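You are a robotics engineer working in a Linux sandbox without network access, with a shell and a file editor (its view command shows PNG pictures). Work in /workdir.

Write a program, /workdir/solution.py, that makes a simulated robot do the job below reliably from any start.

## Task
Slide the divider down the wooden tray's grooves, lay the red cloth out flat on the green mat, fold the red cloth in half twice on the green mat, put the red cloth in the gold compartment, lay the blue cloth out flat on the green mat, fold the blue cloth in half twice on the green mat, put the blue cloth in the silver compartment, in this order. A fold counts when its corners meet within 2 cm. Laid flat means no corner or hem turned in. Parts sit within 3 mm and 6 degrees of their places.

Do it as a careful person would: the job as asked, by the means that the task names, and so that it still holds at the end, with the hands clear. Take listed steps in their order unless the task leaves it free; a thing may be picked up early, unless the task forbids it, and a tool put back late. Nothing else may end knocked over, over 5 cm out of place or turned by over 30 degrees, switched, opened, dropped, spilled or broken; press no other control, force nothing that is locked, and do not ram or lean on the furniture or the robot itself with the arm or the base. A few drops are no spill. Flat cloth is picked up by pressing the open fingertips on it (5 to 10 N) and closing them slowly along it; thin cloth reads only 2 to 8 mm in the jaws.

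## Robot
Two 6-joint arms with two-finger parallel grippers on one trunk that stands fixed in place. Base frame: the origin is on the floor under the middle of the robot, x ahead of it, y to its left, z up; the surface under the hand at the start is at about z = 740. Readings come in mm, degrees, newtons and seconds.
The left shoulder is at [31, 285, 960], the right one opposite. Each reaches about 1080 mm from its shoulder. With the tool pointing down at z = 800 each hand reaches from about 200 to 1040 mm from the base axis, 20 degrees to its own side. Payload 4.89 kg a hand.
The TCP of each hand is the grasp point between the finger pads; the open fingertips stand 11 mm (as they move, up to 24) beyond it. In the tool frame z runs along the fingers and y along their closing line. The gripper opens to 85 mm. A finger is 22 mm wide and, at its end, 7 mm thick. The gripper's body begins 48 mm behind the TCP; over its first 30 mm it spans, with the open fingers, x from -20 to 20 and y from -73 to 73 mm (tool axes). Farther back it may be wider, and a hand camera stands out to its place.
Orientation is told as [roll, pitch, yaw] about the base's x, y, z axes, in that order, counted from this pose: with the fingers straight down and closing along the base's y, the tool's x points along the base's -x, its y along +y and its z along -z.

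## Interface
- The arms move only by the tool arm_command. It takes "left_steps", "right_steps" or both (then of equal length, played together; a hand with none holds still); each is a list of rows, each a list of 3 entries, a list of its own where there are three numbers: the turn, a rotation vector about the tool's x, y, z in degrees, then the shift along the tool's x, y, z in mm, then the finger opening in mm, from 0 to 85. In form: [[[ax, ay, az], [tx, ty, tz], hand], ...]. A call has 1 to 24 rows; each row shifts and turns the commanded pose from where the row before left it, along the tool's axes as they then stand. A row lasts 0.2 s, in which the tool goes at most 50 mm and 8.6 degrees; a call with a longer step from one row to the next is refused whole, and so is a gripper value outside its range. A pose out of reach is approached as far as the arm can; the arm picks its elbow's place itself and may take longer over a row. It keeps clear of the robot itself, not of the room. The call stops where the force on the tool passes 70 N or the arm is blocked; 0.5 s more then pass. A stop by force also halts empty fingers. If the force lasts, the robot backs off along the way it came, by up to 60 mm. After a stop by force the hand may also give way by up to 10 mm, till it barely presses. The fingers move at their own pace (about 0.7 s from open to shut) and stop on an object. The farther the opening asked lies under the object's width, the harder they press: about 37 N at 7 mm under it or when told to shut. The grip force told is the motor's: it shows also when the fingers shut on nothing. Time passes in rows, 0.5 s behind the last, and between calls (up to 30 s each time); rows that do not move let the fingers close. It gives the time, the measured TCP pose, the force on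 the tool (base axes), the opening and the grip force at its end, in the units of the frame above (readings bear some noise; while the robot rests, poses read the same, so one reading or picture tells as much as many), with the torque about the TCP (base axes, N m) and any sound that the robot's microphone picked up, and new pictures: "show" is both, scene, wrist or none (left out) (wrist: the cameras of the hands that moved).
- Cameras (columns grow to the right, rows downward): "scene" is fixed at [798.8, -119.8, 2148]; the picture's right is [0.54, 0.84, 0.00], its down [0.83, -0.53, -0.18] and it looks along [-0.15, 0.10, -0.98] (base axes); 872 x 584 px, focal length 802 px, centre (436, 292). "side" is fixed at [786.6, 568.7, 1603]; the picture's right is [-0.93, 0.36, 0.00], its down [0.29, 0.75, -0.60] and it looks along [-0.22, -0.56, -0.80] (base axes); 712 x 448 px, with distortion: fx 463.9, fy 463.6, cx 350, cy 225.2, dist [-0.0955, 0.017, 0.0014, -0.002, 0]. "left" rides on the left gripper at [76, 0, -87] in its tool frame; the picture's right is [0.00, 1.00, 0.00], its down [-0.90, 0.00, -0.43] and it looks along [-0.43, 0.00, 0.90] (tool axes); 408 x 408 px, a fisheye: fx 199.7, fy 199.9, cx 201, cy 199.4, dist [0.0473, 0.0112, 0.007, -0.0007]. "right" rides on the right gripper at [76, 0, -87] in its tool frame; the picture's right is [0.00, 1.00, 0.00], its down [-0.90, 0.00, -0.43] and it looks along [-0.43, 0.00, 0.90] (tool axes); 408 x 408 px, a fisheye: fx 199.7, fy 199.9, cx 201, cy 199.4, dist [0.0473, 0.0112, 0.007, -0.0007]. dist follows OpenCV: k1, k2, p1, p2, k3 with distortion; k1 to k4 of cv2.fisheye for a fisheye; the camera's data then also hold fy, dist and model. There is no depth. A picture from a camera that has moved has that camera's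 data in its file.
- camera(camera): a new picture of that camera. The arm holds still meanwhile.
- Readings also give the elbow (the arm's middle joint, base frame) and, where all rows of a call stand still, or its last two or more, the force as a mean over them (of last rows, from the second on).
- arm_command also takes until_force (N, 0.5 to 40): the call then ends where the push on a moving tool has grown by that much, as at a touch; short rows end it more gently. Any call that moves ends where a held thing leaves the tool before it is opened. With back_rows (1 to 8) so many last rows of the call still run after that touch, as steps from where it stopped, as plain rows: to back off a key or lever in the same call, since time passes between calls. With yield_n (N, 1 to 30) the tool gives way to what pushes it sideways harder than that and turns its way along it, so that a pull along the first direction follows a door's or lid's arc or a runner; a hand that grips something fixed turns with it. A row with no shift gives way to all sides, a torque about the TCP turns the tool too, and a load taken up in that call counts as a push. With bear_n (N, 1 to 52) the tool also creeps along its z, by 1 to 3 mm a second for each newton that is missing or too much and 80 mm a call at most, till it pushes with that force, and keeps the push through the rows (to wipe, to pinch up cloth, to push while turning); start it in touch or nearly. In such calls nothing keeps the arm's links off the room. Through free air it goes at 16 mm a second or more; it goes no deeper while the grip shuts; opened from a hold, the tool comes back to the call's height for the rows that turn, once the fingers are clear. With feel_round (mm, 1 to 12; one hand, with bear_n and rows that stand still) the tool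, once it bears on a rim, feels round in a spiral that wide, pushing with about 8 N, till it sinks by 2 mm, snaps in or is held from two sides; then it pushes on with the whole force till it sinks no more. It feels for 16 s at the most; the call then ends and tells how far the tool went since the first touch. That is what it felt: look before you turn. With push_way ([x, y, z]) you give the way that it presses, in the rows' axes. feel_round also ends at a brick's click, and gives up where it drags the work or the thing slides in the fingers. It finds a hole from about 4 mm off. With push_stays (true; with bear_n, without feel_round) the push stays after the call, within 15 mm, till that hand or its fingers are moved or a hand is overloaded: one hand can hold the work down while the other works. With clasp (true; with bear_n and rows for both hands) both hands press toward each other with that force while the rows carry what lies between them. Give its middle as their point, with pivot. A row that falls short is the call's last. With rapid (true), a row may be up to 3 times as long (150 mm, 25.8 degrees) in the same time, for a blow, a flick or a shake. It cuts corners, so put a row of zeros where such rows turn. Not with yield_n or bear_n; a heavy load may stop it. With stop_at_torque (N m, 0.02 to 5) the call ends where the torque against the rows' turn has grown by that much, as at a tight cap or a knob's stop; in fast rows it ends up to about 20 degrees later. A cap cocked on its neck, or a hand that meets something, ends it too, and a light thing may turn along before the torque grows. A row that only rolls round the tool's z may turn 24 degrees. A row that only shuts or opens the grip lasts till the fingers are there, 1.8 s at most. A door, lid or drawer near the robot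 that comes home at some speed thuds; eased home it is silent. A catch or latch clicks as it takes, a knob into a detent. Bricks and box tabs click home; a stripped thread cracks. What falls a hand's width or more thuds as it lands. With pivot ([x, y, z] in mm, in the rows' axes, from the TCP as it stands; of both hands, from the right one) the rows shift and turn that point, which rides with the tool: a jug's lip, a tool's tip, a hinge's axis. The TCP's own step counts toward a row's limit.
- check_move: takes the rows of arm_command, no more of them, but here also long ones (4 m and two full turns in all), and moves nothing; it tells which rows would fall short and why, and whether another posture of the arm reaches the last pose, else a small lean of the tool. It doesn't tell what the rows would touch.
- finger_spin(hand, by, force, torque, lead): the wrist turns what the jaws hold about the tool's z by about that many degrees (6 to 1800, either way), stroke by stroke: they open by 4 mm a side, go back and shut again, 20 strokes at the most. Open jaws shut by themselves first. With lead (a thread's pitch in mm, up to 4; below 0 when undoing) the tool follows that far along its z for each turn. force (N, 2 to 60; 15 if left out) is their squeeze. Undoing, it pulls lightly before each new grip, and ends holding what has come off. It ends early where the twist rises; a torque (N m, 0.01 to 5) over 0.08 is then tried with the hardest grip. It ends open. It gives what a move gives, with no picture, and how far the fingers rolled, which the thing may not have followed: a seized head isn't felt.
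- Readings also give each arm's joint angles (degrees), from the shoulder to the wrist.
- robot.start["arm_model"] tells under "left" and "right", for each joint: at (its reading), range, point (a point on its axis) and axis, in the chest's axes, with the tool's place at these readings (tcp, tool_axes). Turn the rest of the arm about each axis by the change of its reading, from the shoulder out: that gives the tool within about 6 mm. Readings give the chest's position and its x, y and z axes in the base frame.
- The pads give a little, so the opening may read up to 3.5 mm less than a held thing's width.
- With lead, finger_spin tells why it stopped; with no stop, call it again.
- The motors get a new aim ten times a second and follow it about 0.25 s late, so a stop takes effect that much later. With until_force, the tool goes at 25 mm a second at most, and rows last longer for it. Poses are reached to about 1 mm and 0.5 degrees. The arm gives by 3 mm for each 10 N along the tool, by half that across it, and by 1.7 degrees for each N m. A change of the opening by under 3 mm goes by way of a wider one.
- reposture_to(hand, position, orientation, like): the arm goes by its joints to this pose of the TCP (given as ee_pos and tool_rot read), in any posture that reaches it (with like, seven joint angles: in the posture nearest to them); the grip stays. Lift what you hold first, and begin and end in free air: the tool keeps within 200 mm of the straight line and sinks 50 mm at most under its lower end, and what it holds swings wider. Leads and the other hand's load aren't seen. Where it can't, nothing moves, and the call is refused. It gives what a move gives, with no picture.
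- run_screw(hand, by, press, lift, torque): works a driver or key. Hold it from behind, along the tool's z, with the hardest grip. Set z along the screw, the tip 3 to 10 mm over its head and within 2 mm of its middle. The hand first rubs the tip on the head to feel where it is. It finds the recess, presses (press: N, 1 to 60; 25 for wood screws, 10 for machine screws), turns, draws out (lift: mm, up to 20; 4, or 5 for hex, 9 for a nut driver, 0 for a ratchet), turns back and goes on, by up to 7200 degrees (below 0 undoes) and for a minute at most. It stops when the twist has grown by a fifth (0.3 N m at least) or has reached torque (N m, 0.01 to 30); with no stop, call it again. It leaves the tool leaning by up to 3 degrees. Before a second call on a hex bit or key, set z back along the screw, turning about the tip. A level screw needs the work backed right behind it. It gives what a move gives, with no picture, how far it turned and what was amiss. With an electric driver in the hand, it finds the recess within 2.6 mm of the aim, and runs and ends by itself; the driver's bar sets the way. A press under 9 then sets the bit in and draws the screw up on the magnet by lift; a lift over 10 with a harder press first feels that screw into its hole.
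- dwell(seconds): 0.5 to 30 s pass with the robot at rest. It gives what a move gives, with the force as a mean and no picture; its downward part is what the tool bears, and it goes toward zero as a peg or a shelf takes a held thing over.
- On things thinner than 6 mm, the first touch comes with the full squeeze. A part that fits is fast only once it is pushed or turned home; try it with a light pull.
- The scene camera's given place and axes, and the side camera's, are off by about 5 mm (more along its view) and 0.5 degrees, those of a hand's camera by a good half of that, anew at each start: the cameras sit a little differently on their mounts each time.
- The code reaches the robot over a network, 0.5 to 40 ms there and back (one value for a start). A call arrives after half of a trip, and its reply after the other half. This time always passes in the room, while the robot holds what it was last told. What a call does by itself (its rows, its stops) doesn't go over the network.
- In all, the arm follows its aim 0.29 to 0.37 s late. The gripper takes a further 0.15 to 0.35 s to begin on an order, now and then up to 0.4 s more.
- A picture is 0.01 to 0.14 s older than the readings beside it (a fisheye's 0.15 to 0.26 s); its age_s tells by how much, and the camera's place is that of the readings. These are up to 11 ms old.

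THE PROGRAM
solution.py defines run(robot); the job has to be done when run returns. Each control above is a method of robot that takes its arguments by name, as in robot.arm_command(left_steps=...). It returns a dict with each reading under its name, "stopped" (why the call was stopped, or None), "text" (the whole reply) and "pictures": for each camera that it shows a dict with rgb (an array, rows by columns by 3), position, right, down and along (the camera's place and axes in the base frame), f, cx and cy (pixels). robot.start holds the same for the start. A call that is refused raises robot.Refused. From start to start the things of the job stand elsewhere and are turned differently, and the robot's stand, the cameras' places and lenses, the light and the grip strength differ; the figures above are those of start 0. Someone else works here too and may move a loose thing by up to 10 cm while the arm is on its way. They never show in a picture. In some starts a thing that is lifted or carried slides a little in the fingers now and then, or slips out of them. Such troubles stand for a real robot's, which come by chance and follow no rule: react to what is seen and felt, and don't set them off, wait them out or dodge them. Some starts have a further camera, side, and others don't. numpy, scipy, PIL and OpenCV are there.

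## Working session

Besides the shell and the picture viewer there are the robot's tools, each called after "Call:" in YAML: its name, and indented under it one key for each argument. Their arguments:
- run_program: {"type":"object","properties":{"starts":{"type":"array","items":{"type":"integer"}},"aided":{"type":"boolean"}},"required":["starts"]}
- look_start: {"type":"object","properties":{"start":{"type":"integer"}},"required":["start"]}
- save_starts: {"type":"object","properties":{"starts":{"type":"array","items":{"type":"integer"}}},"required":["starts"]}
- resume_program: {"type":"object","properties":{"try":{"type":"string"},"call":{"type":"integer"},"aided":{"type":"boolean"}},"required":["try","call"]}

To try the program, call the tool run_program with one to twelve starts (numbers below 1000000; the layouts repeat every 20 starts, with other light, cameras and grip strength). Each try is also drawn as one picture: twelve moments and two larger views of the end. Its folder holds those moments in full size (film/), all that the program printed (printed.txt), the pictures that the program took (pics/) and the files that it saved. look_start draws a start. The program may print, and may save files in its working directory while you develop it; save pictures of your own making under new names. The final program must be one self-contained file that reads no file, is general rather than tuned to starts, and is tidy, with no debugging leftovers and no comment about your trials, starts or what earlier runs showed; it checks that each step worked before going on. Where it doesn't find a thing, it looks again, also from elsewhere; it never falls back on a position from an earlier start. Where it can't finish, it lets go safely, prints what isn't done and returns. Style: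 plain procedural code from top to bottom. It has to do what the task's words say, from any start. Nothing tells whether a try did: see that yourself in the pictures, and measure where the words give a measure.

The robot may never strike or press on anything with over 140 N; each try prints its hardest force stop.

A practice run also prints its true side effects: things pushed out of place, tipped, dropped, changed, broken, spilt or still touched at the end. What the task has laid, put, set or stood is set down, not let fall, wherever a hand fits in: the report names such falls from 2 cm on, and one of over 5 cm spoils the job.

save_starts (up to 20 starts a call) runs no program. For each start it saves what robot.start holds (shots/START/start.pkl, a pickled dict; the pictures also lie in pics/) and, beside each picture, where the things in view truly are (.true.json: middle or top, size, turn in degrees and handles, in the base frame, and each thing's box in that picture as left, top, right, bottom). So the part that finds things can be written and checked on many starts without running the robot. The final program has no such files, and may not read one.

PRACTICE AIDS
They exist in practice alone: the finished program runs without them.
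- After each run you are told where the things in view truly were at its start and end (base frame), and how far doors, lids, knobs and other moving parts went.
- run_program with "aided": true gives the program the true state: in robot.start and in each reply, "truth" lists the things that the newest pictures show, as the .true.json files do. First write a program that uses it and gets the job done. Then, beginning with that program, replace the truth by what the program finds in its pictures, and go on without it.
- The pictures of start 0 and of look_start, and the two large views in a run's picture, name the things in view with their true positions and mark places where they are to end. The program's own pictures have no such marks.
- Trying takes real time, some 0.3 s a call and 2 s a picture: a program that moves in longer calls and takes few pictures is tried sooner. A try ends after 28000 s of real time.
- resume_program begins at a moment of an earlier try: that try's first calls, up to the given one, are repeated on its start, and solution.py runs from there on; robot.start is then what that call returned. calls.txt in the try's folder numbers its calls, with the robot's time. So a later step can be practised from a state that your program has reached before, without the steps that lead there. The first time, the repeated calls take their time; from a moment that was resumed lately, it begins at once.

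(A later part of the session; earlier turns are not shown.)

```bash
cd /workdir; cat > summ.py <<'E'
import json,pickle,glob,numpy as np,cv2
ims=[]
for s in range(20):
    d=pickle.load(open(f'shots/{s}/start.pkl','rb'))
    T={}
    for f in glob.glob(f'shots/{s}/pics/*.true.json'):
        for t in json.load(open(f))['things']: T[t['name']]=t
    print('---',s,list(d['pictures']),d['left_ee_pos'],d['right_ee_pos'],d['left_tool_rot'],d['right_tool_rot'], d['chest position'], d['pictures']['scene']['position'],d['pictures']['scene']['rgb'].shape,d['pictures']['scene']['f'],d['pictures']['left']['rgb'].shape)
    for n in ['dark divider','slotted block','green mat','wooden cloth tray','gold compartment','silver compartment','red cloth','blue cloth']:
        t=T.get(n)
        if t: print('  ',n,{k:v for k,v in t.items() if k not in('name','box','tilt')})
    print('   others',[n for n in T if n not in ['dark divider','slotted block','green mat','wooden cloth tray','gold compartment','silver compartment','red cloth','blue cloth']])
    ims.append(cv2.resize(d['pictures']['scene']['rgb'][:,:,::-1],(872,584)))
for k in range(5):
    cv2.imwrite(f'pics/m{k}.png',np.vstack([np.hstack(ims[4*k:4*k+2]),np.hstack(ims[4*k+2:4*k+4])]))
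E
python3 summ.py
```

```text
--- 0 ['scene', 'right', 'left', 'side'] [530.2, 182.0, 996.0] [701.2, -384.2, 1041.7] [0.0, 0.0, 0.0] [0.0, 0.0, 0.0] [-0.1, 0.1, 960.0] [ 798.8 -119.8 2148. ] (584, 872, 3) 802.3 (408, 408, 3)
   dark divider {'centre': [853.0, 51.0, 767.0], 'size': [163.0, 5.0, 46.0], 'yaw': -119.0, 'foot_top_z': [744.0, 790.0]}
   slotted block {'centre': [853.0, 51.0, 747.0], 'size': [90.0, 50.0, 14.0], 'yaw': -119.0, 'foot_top_z': [740.0, 754.0]}
   green mat {'top': [614.0, 15.0, 741.0], 'size': [390.0, 350.0], 'yaw': -90.0}
   wooden cloth tray {'centre': [614.0, 330.0, 760.0], 'size': [176.0, 348.0, 40.0], 'yaw': -90.0, 'foot_top_z': [740.0, 780.0]}
   gold compartment {'top': [527.0, 330.0, 745.0], 'size': [162.0, 160.0], 'yaw': -90.0}
   silver compartment {'top': [701.0, 330.0, 745.0], 'size': [162.0, 160.0], 'yaw': -90.0}
   red cloth {'centre': [553.0, -291.0, 758.0], 'corners': [[482.0, -280.0, 743.0], [496.0, -355.0, 747.0], [602.0, -334.0, 760.0], [584.0, -213.0, 741.0]], 'top_z': 800.0}
   blue cloth {'centre': [728.0, -291.0, 757.0], 'corners': [[659.0, -343.0, 753.0], [768.0, -377.0, 744.0], [782.0, -239.0, 744.0], [681.0, -249.0, 755.0]], 'top_z': 794.0}
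   others ['scrap tray', 'knurled filter nut', 'filter cover', 'clogged cartridge', 'purple case', 'white case', 'filter leaflet']
--- 1 ['scene', 'right', 'left', 'side'] [530.0, 182.6, 1046.3] [625.0, -340.7, 1012.7] [0.0, 0.0, 0.0] [0.0, 0.0, 0.0] [0.1, 0.1, 959.9] [ 767.7  217.8 2151.6] (584, 872, 3) 802.3 (408, 408, 3)
   dark divider {'centre': [840.0, 78.0, 767.0], 'size': [163.0, 5.0, 46.0], 'yaw': -72.0, 'foot_top_z': [744.0, 790.0]}
   slotted block {'centre': [840.0, 78.0, 747.0], 'size': [90.0, 50.0, 14.0], 'yaw': -72.0, 'foot_top_z': [740.0, 754.0]}
   green mat {'top': [614.0, 15.0, 741.0], 'size': [390.0, 350.0], 'yaw': -90.0}
   wooden cloth tray {'centre': [614.0, 330.0, 760.0], 'size': [176.0, 348.0, 40.0], 'yaw': -90.0, 'foot_top_z': [740.0, 780.0]}
   gold compartment {'top': [527.0, 330.0, 745.0], 'size': [162.0, 160.0], 'yaw': -90.0}
   silver compartment {'top': [701.0, 330.0, 745.0], 'size': [162.0, 160.0], 'yaw': -90.0}
   red cloth {'centre': [553.0, -291.0, 758.0], 'corners': [[482.0, -280.0, 743.0], [496.0, -355.0, 747.0], [602.0, -334.0, 760.0], [584.0, -213.0, 741.0]], 'top_z': 800.0}
   blue cloth {'centre': [729.0, -291.0, 757.0], 'corners': [[659.0, -342.0, 753.0], [768.0, -377.0, 744.0], [782.0, -239.0, 744.0], [681.0, -249.0, 755.0]], 'top_z': 794.0}
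   others ['scrap tray', 'clogged cartridge', 'knurled filter nut', 'filter cover', 'purple case']
--- 2 ['scene', 'right', 'left', 'side'] [558.9, 203.3, 1087.8] [664.9, -282.3, 1041.4] [0.0, 0.0, 0.0] [0.0, 0.0, 0.0] [-0.1, -0.1, 960.1] [ 823.   251.7 1766.2] (584, 872, 3) 610.5 (408, 408, 3)
   dark divider {'centre': [830.0, 71.0, 767.0], 'size': [163.0, 5.0, 46.0], 'yaw': -85.0, 'foot_top_z': [744.0, 790.0]}
   green mat {'top': [614.0, 15.0, 741.0], 'size': [390.0, 350.0], 'yaw': -90.0}
   wooden cloth tray {'centre': [614.0, 330.0, 760.0], 'size': [176.0, 348.0, 40.0], 'yaw': -90.0, 'foot_top_z': [740.0, 780.0]}
   gold compartment {'top': [527.0, 330.0, 745.0], 'size': [162.0, 160.0], 'yaw': -90.0}
   silver compartment {'top': [701.0, 330.0, 745.0], 'size': [162.0, 160.0], 'yaw': -90.0}
   red cloth {'centre': [553.0, -291.0, 758.0], 'corners': [[482.0, -280.0, 743.0], [496.0, -355.0, 747.0], [602.0, -334.0, 760.0], [584.0, -213.0, 741.0]], 'top_z': 800.0}
   blue cloth {'centre': [728.0, -291.0, 757.0], 'corners': [[659.0, -343.0, 753.0], [768.0, -377.0, 744.0], [782.0, -239.0, 744.0], [681.0, -249.0, 755.0]], 'top_z': 794.0}
   others ['scrap tray', 'clogged cartridge', 'knurled filter nut', 'filter cover', 'purple case']
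--- 3 ['scene', 'right', 'left', 'side'] [680.9, 247.4, 1015.8] [661.1, -317.3, 997.3] [0.0, 0.0, 0.0] [0.0, 0.0, 0.0] [-0.0, 0.2, 960.0] [ 309.7  252.4 1771. ] (584, 872, 3) 642.2 (408, 408, 3)
   dark divider {'centre': [841.0, 115.0, 767.0], 'size': [163.0, 5.0, 46.0], 'yaw': -69.0, 'foot_top_z': [744.0, 790.0]}
   slotted block {'centre': [841.0, 115.0, 747.0], 'size': [90.0, 50.0, 14.0], 'yaw': -69.0, 'foot_top_z': [740.0, 754.0]}
   green mat {'top': [614.0, 15.0, 741.0], 'size': [390.0, 350.0], 'yaw': -90.0}
   wooden cloth tray {'centre': [614.0, 330.0, 760.0], 'size': [176.0, 348.0, 40.0], 'yaw': -90.0, 'foot_top_z': [740.0, 780.0]}
   gold compartment {'top': [527.0, 330.0, 745.0], 'size': [162.0, 160.0], 'yaw': -90.0}
   silver compartment {'top': [701.0, 330.0, 745.0], 'size': [162.0, 160.0], 'yaw': -90.0}
   red cloth {'centre': [553.0, -291.0, 758.0], 'corners': [[482.0, -280.0, 743.0], [496.0, -355.0, 747.0], [602.0, -334.0, 760.0], [584.0, -213.0, 741.0]], 'top_z': 800.0}
   blue cloth {'centre': [729.0, -291.0, 757.0], 'corners': [[659.0, -342.0, 753.0], [768.0, -377.0, 744.0], [782.0, -239.0, 744.0], [681.0, -249.0, 755.0]], 'top_z': 794.0}
   others ['scrap tray', 'white case', 'clogged cartridge', 'purple case', 'knurled filter nut', 'filter cover', 'mailer right back ear', 'mailer right lid wing']
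--- 4 ['scene', 'right', 'left', 'side'] [683.3, 234.6, 997.4] [618.6, -389.2, 1012.3] [0.0, 0.0, 0.0] [0.0, 0.0, 0.0] [0.1, -0.1, 959.9] [ 334.1  -95.4 1804.6] (584, 872, 3) 554.3 (408, 408, 3)
   dark divider {'centre': [835.0, 177.0, 767.0], 'size': [163.0, 5.0, 46.0], 'yaw': -103.0, 'foot_top_z': [744.0, 790.0]}
   slotted block {'centre': [835.0, 177.0, 747.0], 'size': [90.0, 50.0, 14.0], 'yaw': -103.0, 'foot_top_z': [740.0, 754.0]}
   green mat {'top': [614.0, 15.0, 741.0], 'size': [390.0, 350.0], 'yaw': -90.0}
   wooden cloth tray {'centre': [614.0, 330.0, 760.0], 'size': [176.0, 348.0, 40.0], 'yaw': -90.0, 'foot_top_z': [740.0, 780.0]}
   gold compartment {'top': [527.0, 330.0, 745.0], 'size': [162.0, 160.0], 'yaw': -90.0}
   silver compartment {'top': [701.0, 330.0, 745.0], 'size': [162.0, 160.0], 'yaw': -90.0}
   red cloth {'centre': [553.0, -291.0, 758.0], 'corners': [[482.0, -280.0, 743.0], [496.0, -355.0, 747.0], [602.0, -334.0, 760.0], [584.0, -213.0, 741.0]], 'top_z': 800.0}
   blue cloth {'centre': [728.0, -291.0, 757.0], 'corners': [[659.0, -343.0, 753.0], [768.0, -377.0, 744.0], [782.0, -239.0, 744.0], [681.0, -249.0, 755.0]], 'top_z': 794.0}
   others ['scrap tray', 'clogged cartridge', 'knurled filter nut', 'filter cover', 'white case', 'purple case', 'mailer right back ear', 'mailer right lid wing']
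--- 5 ['scene', 'right', 'left', 'side'] [526.0, 194.1, 1034.5] [570.8, -306.0, 1022.5] [0.0, 0.0, 0.0] [0.0, 0.0, 0.0] [-0.0, -0.0, 959.9] [ 860.3  -97.  1773.4] (584, 872, 3) 633.6 (408, 408, 3)
   dark divider {'centre': [850.0, 134.0, 767.0], 'size': [163.0, 5.0, 46.0], 'yaw': -117.0, 'foot_top_z': [744.0, 790.0]}
   slotted block {'centre': [850.0, 134.0, 747.0], 'size': [90.0, 50.0, 14.0], 'yaw': -117.0, 'foot_top_z': [740.0, 754.0]}
   green mat {'top': [614.0, 15.0, 741.0], 'size': [390.0, 350.0], 'yaw': -90.0}
   wooden cloth tray {'centre': [614.0, 330.0, 760.0], 'size': [176.0, 348.0, 40.0], 'yaw': -90.0, 'foot_top_z': [740.0, 780.0]}
   gold compartment {'top': [527.0, 330.0, 745.0], 'size': [162.0, 160.0], 'yaw': -90.0}
   silver compartment {'top': [701.0, 330.0, 745.0], 'size': [162.0, 160.0], 'yaw': -90.0}
   red cloth {'centre': [553.0, -291.0, 758.0], 'corners': [[482.0, -280.0, 743.0], [496.0, -355.0, 747.0], [602.0, -334.0, 760.0], [584.0, -213.0, 741.0]], 'top_z': 800.0}
   blue cloth {'centre': [728.0, -291.0, 757.0], 'corners': [[659.0, -343.0, 753.0], [768.0, -377.0, 744.0], [782.0, -239.0, 744.0], [681.0, -249.0, 755.0]], 'top_z': 794.0}
   others ['scrap tray', 'clogged cartridge', 'knurled filter nut', 'filter cover', 'purple case', 'white case']
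--- 6 ['scene', 'right', 'left', 'side'] [579.3, 181.5, 1021.8] [537.0, -332.6, 1088.3] [0.0, 0.0, 0.0] [0.0, 0.0, 0.0] [-0.0, 0.2, 960.1] [ 805.4  246.1 1771. ] (584, 872, 3) 599.0 (408, 408, 3)
   dark divider {'centre': [836.0, -5.0, 767.0], 'size': [163.0, 5.0, 46.0], 'yaw': -74.0, 'foot_top_z': [744.0, 790.0]}
   slotted block {'centre': [836.0, -5.0, 747.0], 'size': [90.0, 50.0, 14.0], 'yaw': -74.0, 'foot_top_z': [740.0, 754.0]}
   green mat {'top': [614.0, 15.0, 741.0], 'size': [390.0, 350.0], 'yaw': -90.0}
   wooden cloth tray {'centre': [614.0, 330.0, 760.0], 'size': [176.0, 348.0, 40.0], 'yaw': -90.0, 'foot_top_z': [740.0, 780.0]}
   gold compartment {'top': [527.0, 330.0, 745.0], 'size': [162.0, 160.0], 'yaw': -90.0}
   silver compartment {'top': [701.0, 330.0, 745.0], 'size': [162.0, 160.0], 'yaw': -90.0}
   red cloth {'centre': [553.0, -291.0, 758.0], 'corners': [[482.0, -280.0, 743.0], [496.0, -355.0, 747.0], [602.0, -334.0, 760.0], [584.0, -213.0, 741.0]], 'top_z': 800.0}
   blue cloth {'centre': [729.0, -291.0, 757.0], 'corners': [[659.0, -342.0, 753.0], [768.0, -377.0, 744.0], [782.0, -239.0, 744.0], [681.0, -249.0, 755.0]], 'top_z': 794.0}
   others ['clogged cartridge', 'scrap tray', 'purple case', 'knurled filter nut', 'white case', 'filter cover']
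--- 7 ['scene', 'right', 'left', 'side'] [397.5, 591.0, 1037.3] [648.4, -288.2, 1036.2] [0.0, 0.0, 0.0] [0.0, 0.0, 0.0] [0.1, -0.1, 959.9] [ 307.5  316.2 1852.9] (584, 872, 3) 705.2 (408, 408, 3)
   dark divider {'centre': [860.0, 138.0, 767.0], 'size': [163.0, 5.0, 46.0], 'yaw': -70.0, 'foot_top_z': [744.0, 790.0]}
   green mat {'top': [614.0, 15.0, 741.0], 'size': [390.0, 350.0], 'yaw': -90.0}
   gold compartment {'top': [527.0, 330.0, 745.0], 'size': [162.0, 160.0], 'yaw': -90.0}
   silver compartment {'top': [701.0, 330.0, 745.0], 'size': [162.0, 160.0], 'yaw': -90.0}
   red cloth {'centre': [553.0, -291.0, 758.0], 'corners': [[482.0, -280.0, 743.0], [496.0, -355.0, 747.0], [602.0, -334.0, 760.0], [584.0, -213.0, 741.0]], 'top_z': 800.0}
   blue cloth {'centre': [728.0, -291.0, 757.0], 'corners': [[659.0, -343.0, 753.0], [768.0, -377.0, 744.0], [782.0, -239.0, 744.0], [681.0, -249.0, 755.0]], 'top_z': 794.0}
   others ['mailer right front ear', 'mailer inner wall', 'mailer wall top', 'mailer front wall', 'mailer right side', 'purple case', 'mailer', 'scrap tray', 'mailer left front ear', 'mailer right back ear']
--- 8 ['scene', 'right', 'left', 'side'] [559.1, 234.7, 1087.9] [553.6, -250.4, 1074.0] [0.0, 0.0, 0.0] [0.0, 0.0, 0.0] [-0.0, 0.0, 960.1] [ 696.6  -41.4 1817.6] (584, 872, 3) 681.5 (408, 408, 3)
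   dark divider {'centre': [862.0, 191.0, 767.0], 'size': [163.0, 5.0, 46.0], 'yaw': -64.0, 'foot_top_z': [744.0, 790.0]}
   green mat {'top': [614.0, 15.0, 741.0], 'size': [390.0, 350.0], 'yaw': -90.0}
   wooden cloth tray {'centre': [614.0, 330.0, 760.0], 'size': [176.0, 348.0, 40.0], 'yaw': -90.0, 'foot_top_z': [740.0, 780.0]}
   gold compartment {'top': [527.0, 330.0, 745.0], 'size': [162.0, 160.0], 'yaw': -90.0}
   silver compartment {'top': [701.0, 330.0, 745.0], 'size': [162.0, 160.0], 'yaw': -90.0}
   red cloth {'centre': [553.0, -291.0, 758.0], 'corners': [[482.0, -280.0, 743.0], [496.0, -355.0, 747.0], [602.0, -334.0, 760.0], [584.0, -213.0, 741.0]], 'top_z': 800.0}
   blue cloth {'centre': [728.0, -291.0, 757.0], 'corners': [[659.0, -343.0, 753.0], [768.0, -377.0, 744.0], [782.0, -239.0, 744.0], [681.0, -249.0, 755.0]], 'top_z': 794.0}
   others ['purple case', 'scrap tray', 'white case', 'clogged cartridge']
--- 9 ['scene', 'right', 'left', 'side'] [583.7, 130.8, 1069.4] [665.1, -396.0, 1028.2] [0.0, 0.0, 0.0] [0.0, 0.0, 0.0] [0.1, 0.0, 960.0] [ 772.5   -7.4 1803. ] (584, 872, 3) 632.3 (408, 408, 3)
   dark divider {'centre': [843.0, 95.0, 767.0], 'size': [163.0, 5.0, 46.0], 'yaw': -98.0, 'foot_top_z': [744.0, 790.0]}
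   slotted block {'centre': [843.0, 95.0, 747.0], 'size': [90.0, 50.0, 14.0], 'yaw': -98.0, 'foot_top_z': [740.0, 754.0]}
   green mat {'top': [614.0, 15.0, 741.0], 'size': [390.0, 350.0], 'yaw': -90.0}
   wooden cloth tray {'centre': [614.0, 330.0, 760.0], 'size': [176.0, 348.0, 40.0], 'yaw': -90.0, 'foot_top_z': [740.0, 780.0]}
   gold compartment {'top': [527.0, 330.0, 745.0], 'size': [162.0, 160.0], 'yaw': -90.0}
   silver compartment {'top': [701.0, 330.0, 745.0], 'size': [162.0, 160.0], 'yaw': -90.0}
   red cloth {'centre': [553.0, -291.0, 758.0], 'corners': [[482.0, -280.0, 743.0], [496.0, -355.0, 747.0], [602.0, -334.0, 760.0], [584.0, -213.0, 741.0]], 'top_z': 800.0}
   blue cloth {'centre': [728.0, -291.0, 757.0], 'corners': [[659.0, -343.0, 753.0], [768.0, -377.0, 744.0], [782.0, -239.0, 744.0], [681.0, -249.0, 755.0]], 'top_z': 794.0}
   others ['scrap tray', 'knurled filter nut', 'clogged cartridge', 'filter cover', 'filter leaflet']
--- 10 ['scene', 'right', 'left', 'side'] [514.0, 223.3, 1058.2] [498.8, -324.3, 983.2] [0.0, 0.0, 0.0] [0.0, 0.0, 0.0] [0.1, -0.0, 960.0] [ 747.5 -175.9 1792.9] (584, 872, 3) 657.6 (408, 408, 3)
   dark divider {'centre': [855.0, 76.0, 767.0], 'size': [163.0, 5.0, 46.0], 'yaw': -104.0, 'foot_top_z': [744.0, 790.0]}
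   green mat {'top': [614.0, 15.0, 741.0], 'size': [390.0, 350.0], 'yaw': -90.0}
   wooden cloth tray {'centre': [614.0, 330.0, 760.0], 'size': [176.0, 348.0, 40.0], 'yaw': -90.0, 'foot_top_z': [740.0, 780.0]}
   gold compartment {'top': [527.0, 330.0, 745.0], 'size': [162.0, 160.0], 'yaw': -90.0}
   silver compartment {'top': [701.0, 330.0, 745.0], 'size': [162.0, 160.0], 'yaw': -90.0}
   red cloth {'centre': [553.0, -291.0, 758.0], 'corners': [[482.0, -280.0, 743.0], [496.0, -355.0, 747.0], [602.0, -334.0, 760.0], [584.0, -213.0, 741.0]], 'top_z': 800.0}
   blue cloth {'centre': [729.0, -291.0, 757.0], 'corners': [[659.0, -342.0, 753.0], [768.0, -377.0, 744.0], [782.0, -239.0, 744.0], [681.0, -249.0, 755.0]], 'top_z': 794.0}
   others ['clogged cartridge', 'scrap tray', 'knurled filter nut', 'filter cover', 'purple case', 'white case']
--- 11 ['scene', 'right', 'left', 'side'] [542.5, 141.5, 1088.4] [639.0, -268.4, 1047.7] [0.0, 0.0, 0.0] [0.0, 0.0, 0.0] [0.0, 0.0, 959.9] [ 641.6   35.  1838.2] (584, 872, 3) 622.1 (408, 408, 3)
   dark divider {'centre': [827.0, 27.0, 767.0], 'size': [163.0, 5.0, 46.0], 'yaw': -85.0, 'foot_top_z': [744.0, 790.0]}
   green mat {'top': [614.0, 15.0, 741.0], 'size': [390.0, 350.0], 'yaw': -90.0}
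   wooden cloth tray {'centre': [614.0, 330.0, 760.0], 'size': [176.0, 348.0, 40.0], 'yaw': -90.0, 'foot_top_z': [740.0, 780.0]}
   gold compartment {'top': [527.0, 330.0, 745.0], 'size': [162.0, 160.0], 'yaw': -90.0}
   silver compartment {'top': [701.0, 330.0, 745.0], 'size': [162.0, 160.0], 'yaw': -90.0}
   red cloth {'centre': [553.0, -291.0, 758.0], 'corners': [[482.0, -280.0, 743.0], [496.0, -355.0, 747.0], [602.0, -334.0, 760.0], [584.0, -213.0, 741.0]], 'top_z': 800.0}
   blue cloth {'centre': [728.0, -291.0, 757.0], 'corners': [[659.0, -343.0, 753.0], [768.0, -377.0, 744.0], [782.0, -239.0, 744.0], [681.0, -249.0, 755.0]], 'top_z': 794.0}
   others ['scrap tray', 'clogged cartridge', 'knurled filter nut']
--- 12 ['scene', 'right', 'left', 'side'] [542.8, 140.3, 1075.0] [698.9, -386.5, 1045.5] [0.0, 0.0, 0.0] [0.0, 0.0, 0.0] [-0.0, -0.1, 960.0] [ 830.6  -57.4 1791.1] (584, 872, 3) 713.1 (408, 408, 3)
   dark divider {'centre': [817.0, 48.0, 767.0], 'size': [163.0, 5.0, 46.0], 'yaw': -89.0, 'foot_top_z': [744.0, 790.0]}
   slotted block {'centre': [817.0, 48.0, 747.0], 'size': [90.0, 50.0, 14.0], 'yaw': -89.0, 'foot_top_z': [740.0, 754.0]}
   green mat {'top': [614.0, 15.0, 741.0], 'size': [390.0, 350.0], 'yaw': -90.0}
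   wooden cloth tray {'centre': [614.0, 330.0, 760.0], 'size': [176.0, 348.0, 40.0], 'yaw': -90.0, 'foot_top_z': [740.0, 780.0]}
   gold compartment {'top': [527.0, 330.0, 745.0], 'size': [162.0, 160.0], 'yaw': -90.0}
   silver compartment {'top': [701.0, 330.0, 745.0], 'size': [162.0, 160.0], 'yaw': -90.0}
   red cloth {'centre': [553.0, -291.0, 758.0], 'corners': [[482.0, -280.0, 743.0], [496.0, -355.0, 747.0], [602.0, -334.0, 760.0], [584.0, -213.0, 741.0]], 'top_z': 800.0}
   blue cloth {'centre': [728.0, -291.0, 757.0], 'corners': [[659.0, -343.0, 753.0], [768.0, -377.0, 744.0], [782.0, -239.0, 744.0], [681.0, -249.0, 755.0]], 'top_z': 794.0}
   others ['scrap tray', 'knurled filter nut', 'filter cover', 'clogged cartridge', 'filter leaflet']
--- 13 ['scene', 'right', 'left', 'side'] [538.1, 157.9, 989.7] [609.4, -375.9, 1048.4] [0.0, 0.0, 0.0] [-0.1, 0.0, 0.1] [-0.1, -0.1, 959.9] [ 934.8 -149.5 2115.4] (584, 872, 3) 802.3 (408, 408, 3)
   dark divider {'centre': [841.0, 27.0, 767.0], 'size': [163.0, 5.0, 46.0], 'yaw': -107.0, 'foot_top_z': [744.0, 790.0]}
   slotted block {'centre': [841.0, 27.0, 747.0], 'size': [90.0, 50.0, 14.0], 'yaw': -107.0, 'foot_top_z': [740.0, 754.0]}
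   green mat {'top': [614.0, 15.0, 741.0], 'size': [390.0, 350.0], 'yaw': -90.0}
   wooden cloth tray {'centre': [614.0, 330.0, 760.0], 'size': [176.0, 348.0, 40.0], 'yaw': -90.0, 'foot_top_z': [740.0, 780.0]}
   gold compartment {'top': [527.0, 330.0, 745.0], 'size': [162.0, 160.0], 'yaw': -90.0}
   silver compartment {'top': [701.0, 330.0, 745.0], 'size': [162.0, 160.0], 'yaw': -90.0}
   red cloth {'centre': [553.0, -291.0, 758.0], 'corners': [[482.0, -280.0, 743.0], [496.0, -355.0, 747.0], [602.0, -334.0, 760.0], [584.0, -213.0, 741.0]], 'top_z': 800.0}
   blue cloth {'centre': [729.0, -291.0, 757.0], 'corners': [[659.0, -342.0, 753.0], [768.0, -377.0, 744.0], [782.0, -239.0, 744.0], [681.0, -249.0, 755.0]], 'top_z': 794.0}
   others ['scrap tray', 'clogged cartridge', 'knurled filter nut', 'filter cover', 'purple case', 'white case']
--- 14 ['scene', 'right', 'left', 'side'] [398.6, 588.8, 1000.2] [578.6, -346.4, 1003.1] [0.0, 0.0, 0.0] [0.0, 0.0, 0.0] [0.1, 0.1, 960.0] [ 766.6 -230.2 1832.3] (584, 872, 3) 478.2 (408, 408, 3)
   dark divider {'centre': [829.0, 81.0, 767.0], 'size': [163.0, 5.0, 46.0], 'yaw': -96.0, 'foot_top_z': [744.0, 790.0]}
   green mat {'top': [614.0, 15.0, 741.0], 'size': [390.0, 350.0], 'yaw': -90.0}
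   gold compartment {'top': [527.0, 330.0, 745.0], 'size': [162.0, 160.0], 'yaw': -90.0}
   silver compartment {'top': [701.0, 330.0, 745.0], 'size': [162.0, 160.0], 'yaw': -90.0}
   red cloth {'centre': [553.0, -291.0, 758.0], 'corners': [[482.0, -280.0, 743.0], [496.0, -355.0, 747.0], [602.0, -334.0, 760.0], [584.0, -213.0, 741.0]], 'top_z': 800.0}
   blue cloth {'centre': [729.0, -291.0, 757.0], 'corners': [[659.0, -342.0, 753.0], [768.0, -377.0, 744.0], [782.0, -239.0, 744.0], [681.0, -249.0, 755.0]], 'top_z': 794.0}
   others ['mailer right front ear', 'mailer inner wall', 'mailer wall top', 'mailer front wall', 'scrap tray', 'mailer right side', 'clogged cartridge', 'purple case', 'mailer', 'knurled filter nut']
--- 15 ['scene', 'right', 'left', 'side'] [528.0, 188.2, 1090.3] [665.0, -277.3, 1068.8] [0.0, 0.0, 0.0] [0.0, 0.0, 0.0] [0.0, 0.1, 960.1] [ 750.7  288.2 1766.8] (584, 872, 3) 580.2 (408, 408, 3)
   dark divider {'centre': [865.0, 153.0, 767.0], 'size': [163.0, 5.0, 46.0], 'yaw': -61.0, 'foot_top_z': [744.0, 790.0]}
   green mat {'top': [614.0, 15.0, 741.0], 'size': [390.0, 350.0], 'yaw': -90.0}
   wooden cloth tray {'centre': [614.0, 330.0, 760.0], 'size': [176.0, 348.0, 40.0], 'yaw': -90.0, 'foot_top_z': [740.0, 780.0]}
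   gold compartment {'top': [527.0, 330.0, 745.0], 'size': [162.0, 160.0], 'yaw': -90.0}
   silver compartment {'top': [701.0, 330.0, 745.0], 'size': [162.0, 160.0], 'yaw': -90.0}
   red cloth {'centre': [553.0, -291.0, 758.0], 'corners': [[482.0, -280.0, 743.0], [496.0, -355.0, 747.0], [602.0, -334.0, 760.0], [584.0, -213.0, 741.0]], 'top_z': 800.0}
   blue cloth {'centre': [728.0, -291.0, 757.0], 'corners': [[659.0, -343.0, 753.0], [768.0, -377.0, 744.0], [782.0, -239.0, 744.0], [681.0, -249.0, 755.0]], 'top_z': 794.0}
   others ['scrap tray', 'clogged cartridge', 'knurled filter nut']
--- 16 ['scene', 'right', 'left', 'side'] [622.1, 200.7, 982.2] [543.4, -342.6, 1085.7] [0.0, 0.0, 0.0] [0.0, 0.0, 0.0] [0.0, 0.1, 959.9] [ 867.4  417.7 2076.7] (584, 872, 3) 797.1 (408, 408, 3)
   dark divider {'centre': [857.0, 48.0, 767.0], 'size': [163.0, 5.0, 46.0], 'yaw': -110.0, 'foot_top_z': [744.0, 790.0]}
   slotted block {'centre': [857.0, 48.0, 747.0], 'size': [90.0, 50.0, 14.0], 'yaw': -110.0, 'foot_top_z': [740.0, 754.0]}
   green mat {'top': [614.0, 15.0, 741.0], 'size': [390.0, 350.0], 'yaw': -90.0}
   wooden cloth tray {'centre': [614.0, 330.0, 760.0], 'size': [176.0, 348.0, 40.0], 'yaw': -90.0, 'foot_top_z': [740.0, 780.0]}
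   gold compartment {'top': [527.0, 330.0, 745.0], 'size': [162.0, 160.0], 'yaw': -90.0}
   silver compartment {'top': [701.0, 330.0, 745.0], 'size': [162.0, 160.0], 'yaw': -90.0}
   red cloth {'centre': [553.0, -291.0, 758.0], 'corners': [[482.0, -280.0, 743.0], [496.0, -355.0, 747.0], [602.0, -334.0, 760.0], [584.0, -213.0, 741.0]], 'top_z': 800.0}
   blue cloth {'centre': [729.0, -291.0, 757.0], 'corners': [[659.0, -342.0, 753.0], [768.0, -377.0, 744.0], [782.0, -239.0, 744.0], [681.0, -249.0, 755.0]], 'top_z': 794.0}
   others ['white case', 'purple case', 'clogged cartridge', 'scrap tray', 'knurled filter nut', 'filter cover']
--- 17 ['scene', 'right', 'left', 'side'] [643.2, 186.8, 1057.3] [635.9, -385.2, 1059.0] [0.0, 0.0, 0.0] [-0.1, 0.0, 0.1] [-0.1, -0.1, 959.9] [ 217.1  -46.5 1752.8] (584, 872, 3) 590.6 (408, 408, 3)
   dark divider {'centre': [872.0, 108.0, 767.0], 'size': [163.0, 5.0, 46.0], 'yaw': -70.0, 'foot_top_z': [744.0, 790.0]}
   slotted block {'centre': [872.0, 108.0, 747.0], 'size': [90.0, 50.0, 14.0], 'yaw': -70.0, 'foot_top_z': [740.0, 754.0]}
   green mat {'top': [614.0, 15.0, 741.0], 'size': [390.0, 350.0], 'yaw': -90.0}
   wooden cloth tray {'centre': [614.0, 330.0, 760.0], 'size': [176.0, 348.0, 40.0], 'yaw': -90.0, 'foot_top_z': [740.0, 780.0]}
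   gold compartment {'top': [527.0, 330.0, 745.0], 'size': [162.0, 160.0], 'yaw': -90.0}
   silver compartment {'top': [701.0, 330.0, 745.0], 'size': [162.0, 160.0], 'yaw': -90.0}
   red cloth {'centre': [553.0, -291.0, 758.0], 'corners': [[482.0, -280.0, 743.0], [496.0, -355.0, 747.0], [602.0, -334.0, 760.0], [584.0, -213.0, 741.0]], 'top_z': 800.0}
   blue cloth {'centre': [729.0, -291.0, 757.0], 'corners': [[659.0, -342.0, 753.0], [768.0, -377.0, 744.0], [782.0, -239.0, 744.0], [681.0, -249.0, 755.0]], 'top_z': 794.0}
   others ['scrap tray', 'knurled filter nut', 'clogged cartridge', 'filter cover', 'white case', 'purple case']
--- 18 ['scene', 'right', 'left', 'side'] [514.1, 223.3, 1046.8] [589.8, -263.9, 1039.4] [0.0, 0.0, 0.0] [0.0, 0.0, 0.0] [-0.0, 0.2, 960.1] [ 847.1  120.5 1783.2] (584, 872, 3) 612.8 (408, 408, 3)
   dark divider {'centre': [828.0, 149.0, 767.0], 'size': [163.0, 5.0, 46.0], 'yaw': -101.0, 'foot_top_z': [744.0, 790.0]}
   slotted block {'centre': [828.0, 149.0, 747.0], 'size': [90.0, 50.0, 14.0], 'yaw': -101.0, 'foot_top_z': [740.0, 754.0]}
   green mat {'top': [614.0, 15.0, 741.0], 'size': [390.0, 350.0], 'yaw': -90.0}
   wooden cloth tray {'centre': [614.0, 330.0, 760.0], 'size': [176.0, 348.0, 40.0], 'yaw': -90.0, 'foot_top_z': [740.0, 780.0]}
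   gold compartment {'top': [527.0, 330.0, 745.0], 'size': [162.0, 160.0], 'yaw': -90.0}
   silver compartment {'top': [701.0, 330.0, 745.0], 'size': [162.0, 160.0], 'yaw': -90.0}
   red cloth {'centre': [553.0, -291.0, 758.0], 'corners': [[482.0, -280.0, 743.0], [496.0, -355.0, 747.0], [602.0, -334.0, 760.0], [584.0, -213.0, 741.0]], 'top_z': 800.0}
   blue cloth {'centre': [728.0, -291.0, 757.0], 'corners': [[659.0, -343.0, 753.0], [768.0, -377.0, 744.0], [782.0, -239.0, 744.0], [681.0, -249.0, 755.0]], 'top_z': 794.0}
   others ['scrap tray', 'purple case', 'clogged cartridge', 'white case', 'knurled filter nut']
--- 19 ['scene', 'right', 'left', 'side'] [606.6, 166.6, 1024.6] [648.2, -309.9, 1028.5] [0.0, 0.0, 0.0] [0.0, 0.0, 0.0] [0.1, 0.0, 960.0] [ 814.1   -7.7 2157.8] (584, 872, 3) 802.3 (408, 408, 3)
   dark divider {'centre': [844.0, 153.0, 767.0], 'size': [163.0, 5.0, 46.0], 'yaw': -109.0, 'foot_top_z': [744.0, 790.0]}
   slotted block {'centre': [844.0, 153.0, 747.0], 'size': [90.0, 50.0, 14.0], 'yaw': -109.0, 'foot_top_z': [740.0, 754.0]}
   green mat {'top': [614.0, 15.0, 741.0], 'size': [390.0, 350.0], 'yaw': -90.0}
   wooden cloth tray {'centre': [614.0, 330.0, 760.0], 'size': [176.0, 348.0, 40.0], 'yaw': -90.0, 'foot_top_z': [740.0, 780.0]}
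   gold compartment {'top': [527.0, 330.0, 745.0], 'size': [162.0, 160.0], 'yaw': -90.0}
   silver compartment {'top': [701.0, 330.0, 745.0], 'size': [162.0, 160.0], 'yaw': -90.0}
   red cloth {'centre': [553.0, -291.0, 758.0], 'corners': [[482.0, -280.0, 743.0], [496.0, -355.0, 747.0], [602.0, -334.0, 760.0], [584.0, -213.0, 741.0]], 'top_z': 800.0}
   blue cloth {'centre': [729.0, -291.0, 757.0], 'corners': [[659.0, -342.0, 753.0], [768.0, -377.0, 744.0], [782.0, -239.0, 744.0], [681.0, -249.0, 755.0]], 'top_z': 794.0}
   others ['scrap tray', 'clogged cartridge', 'knurled filter nut', 'filter cover', 'purple case', 'white case']
```

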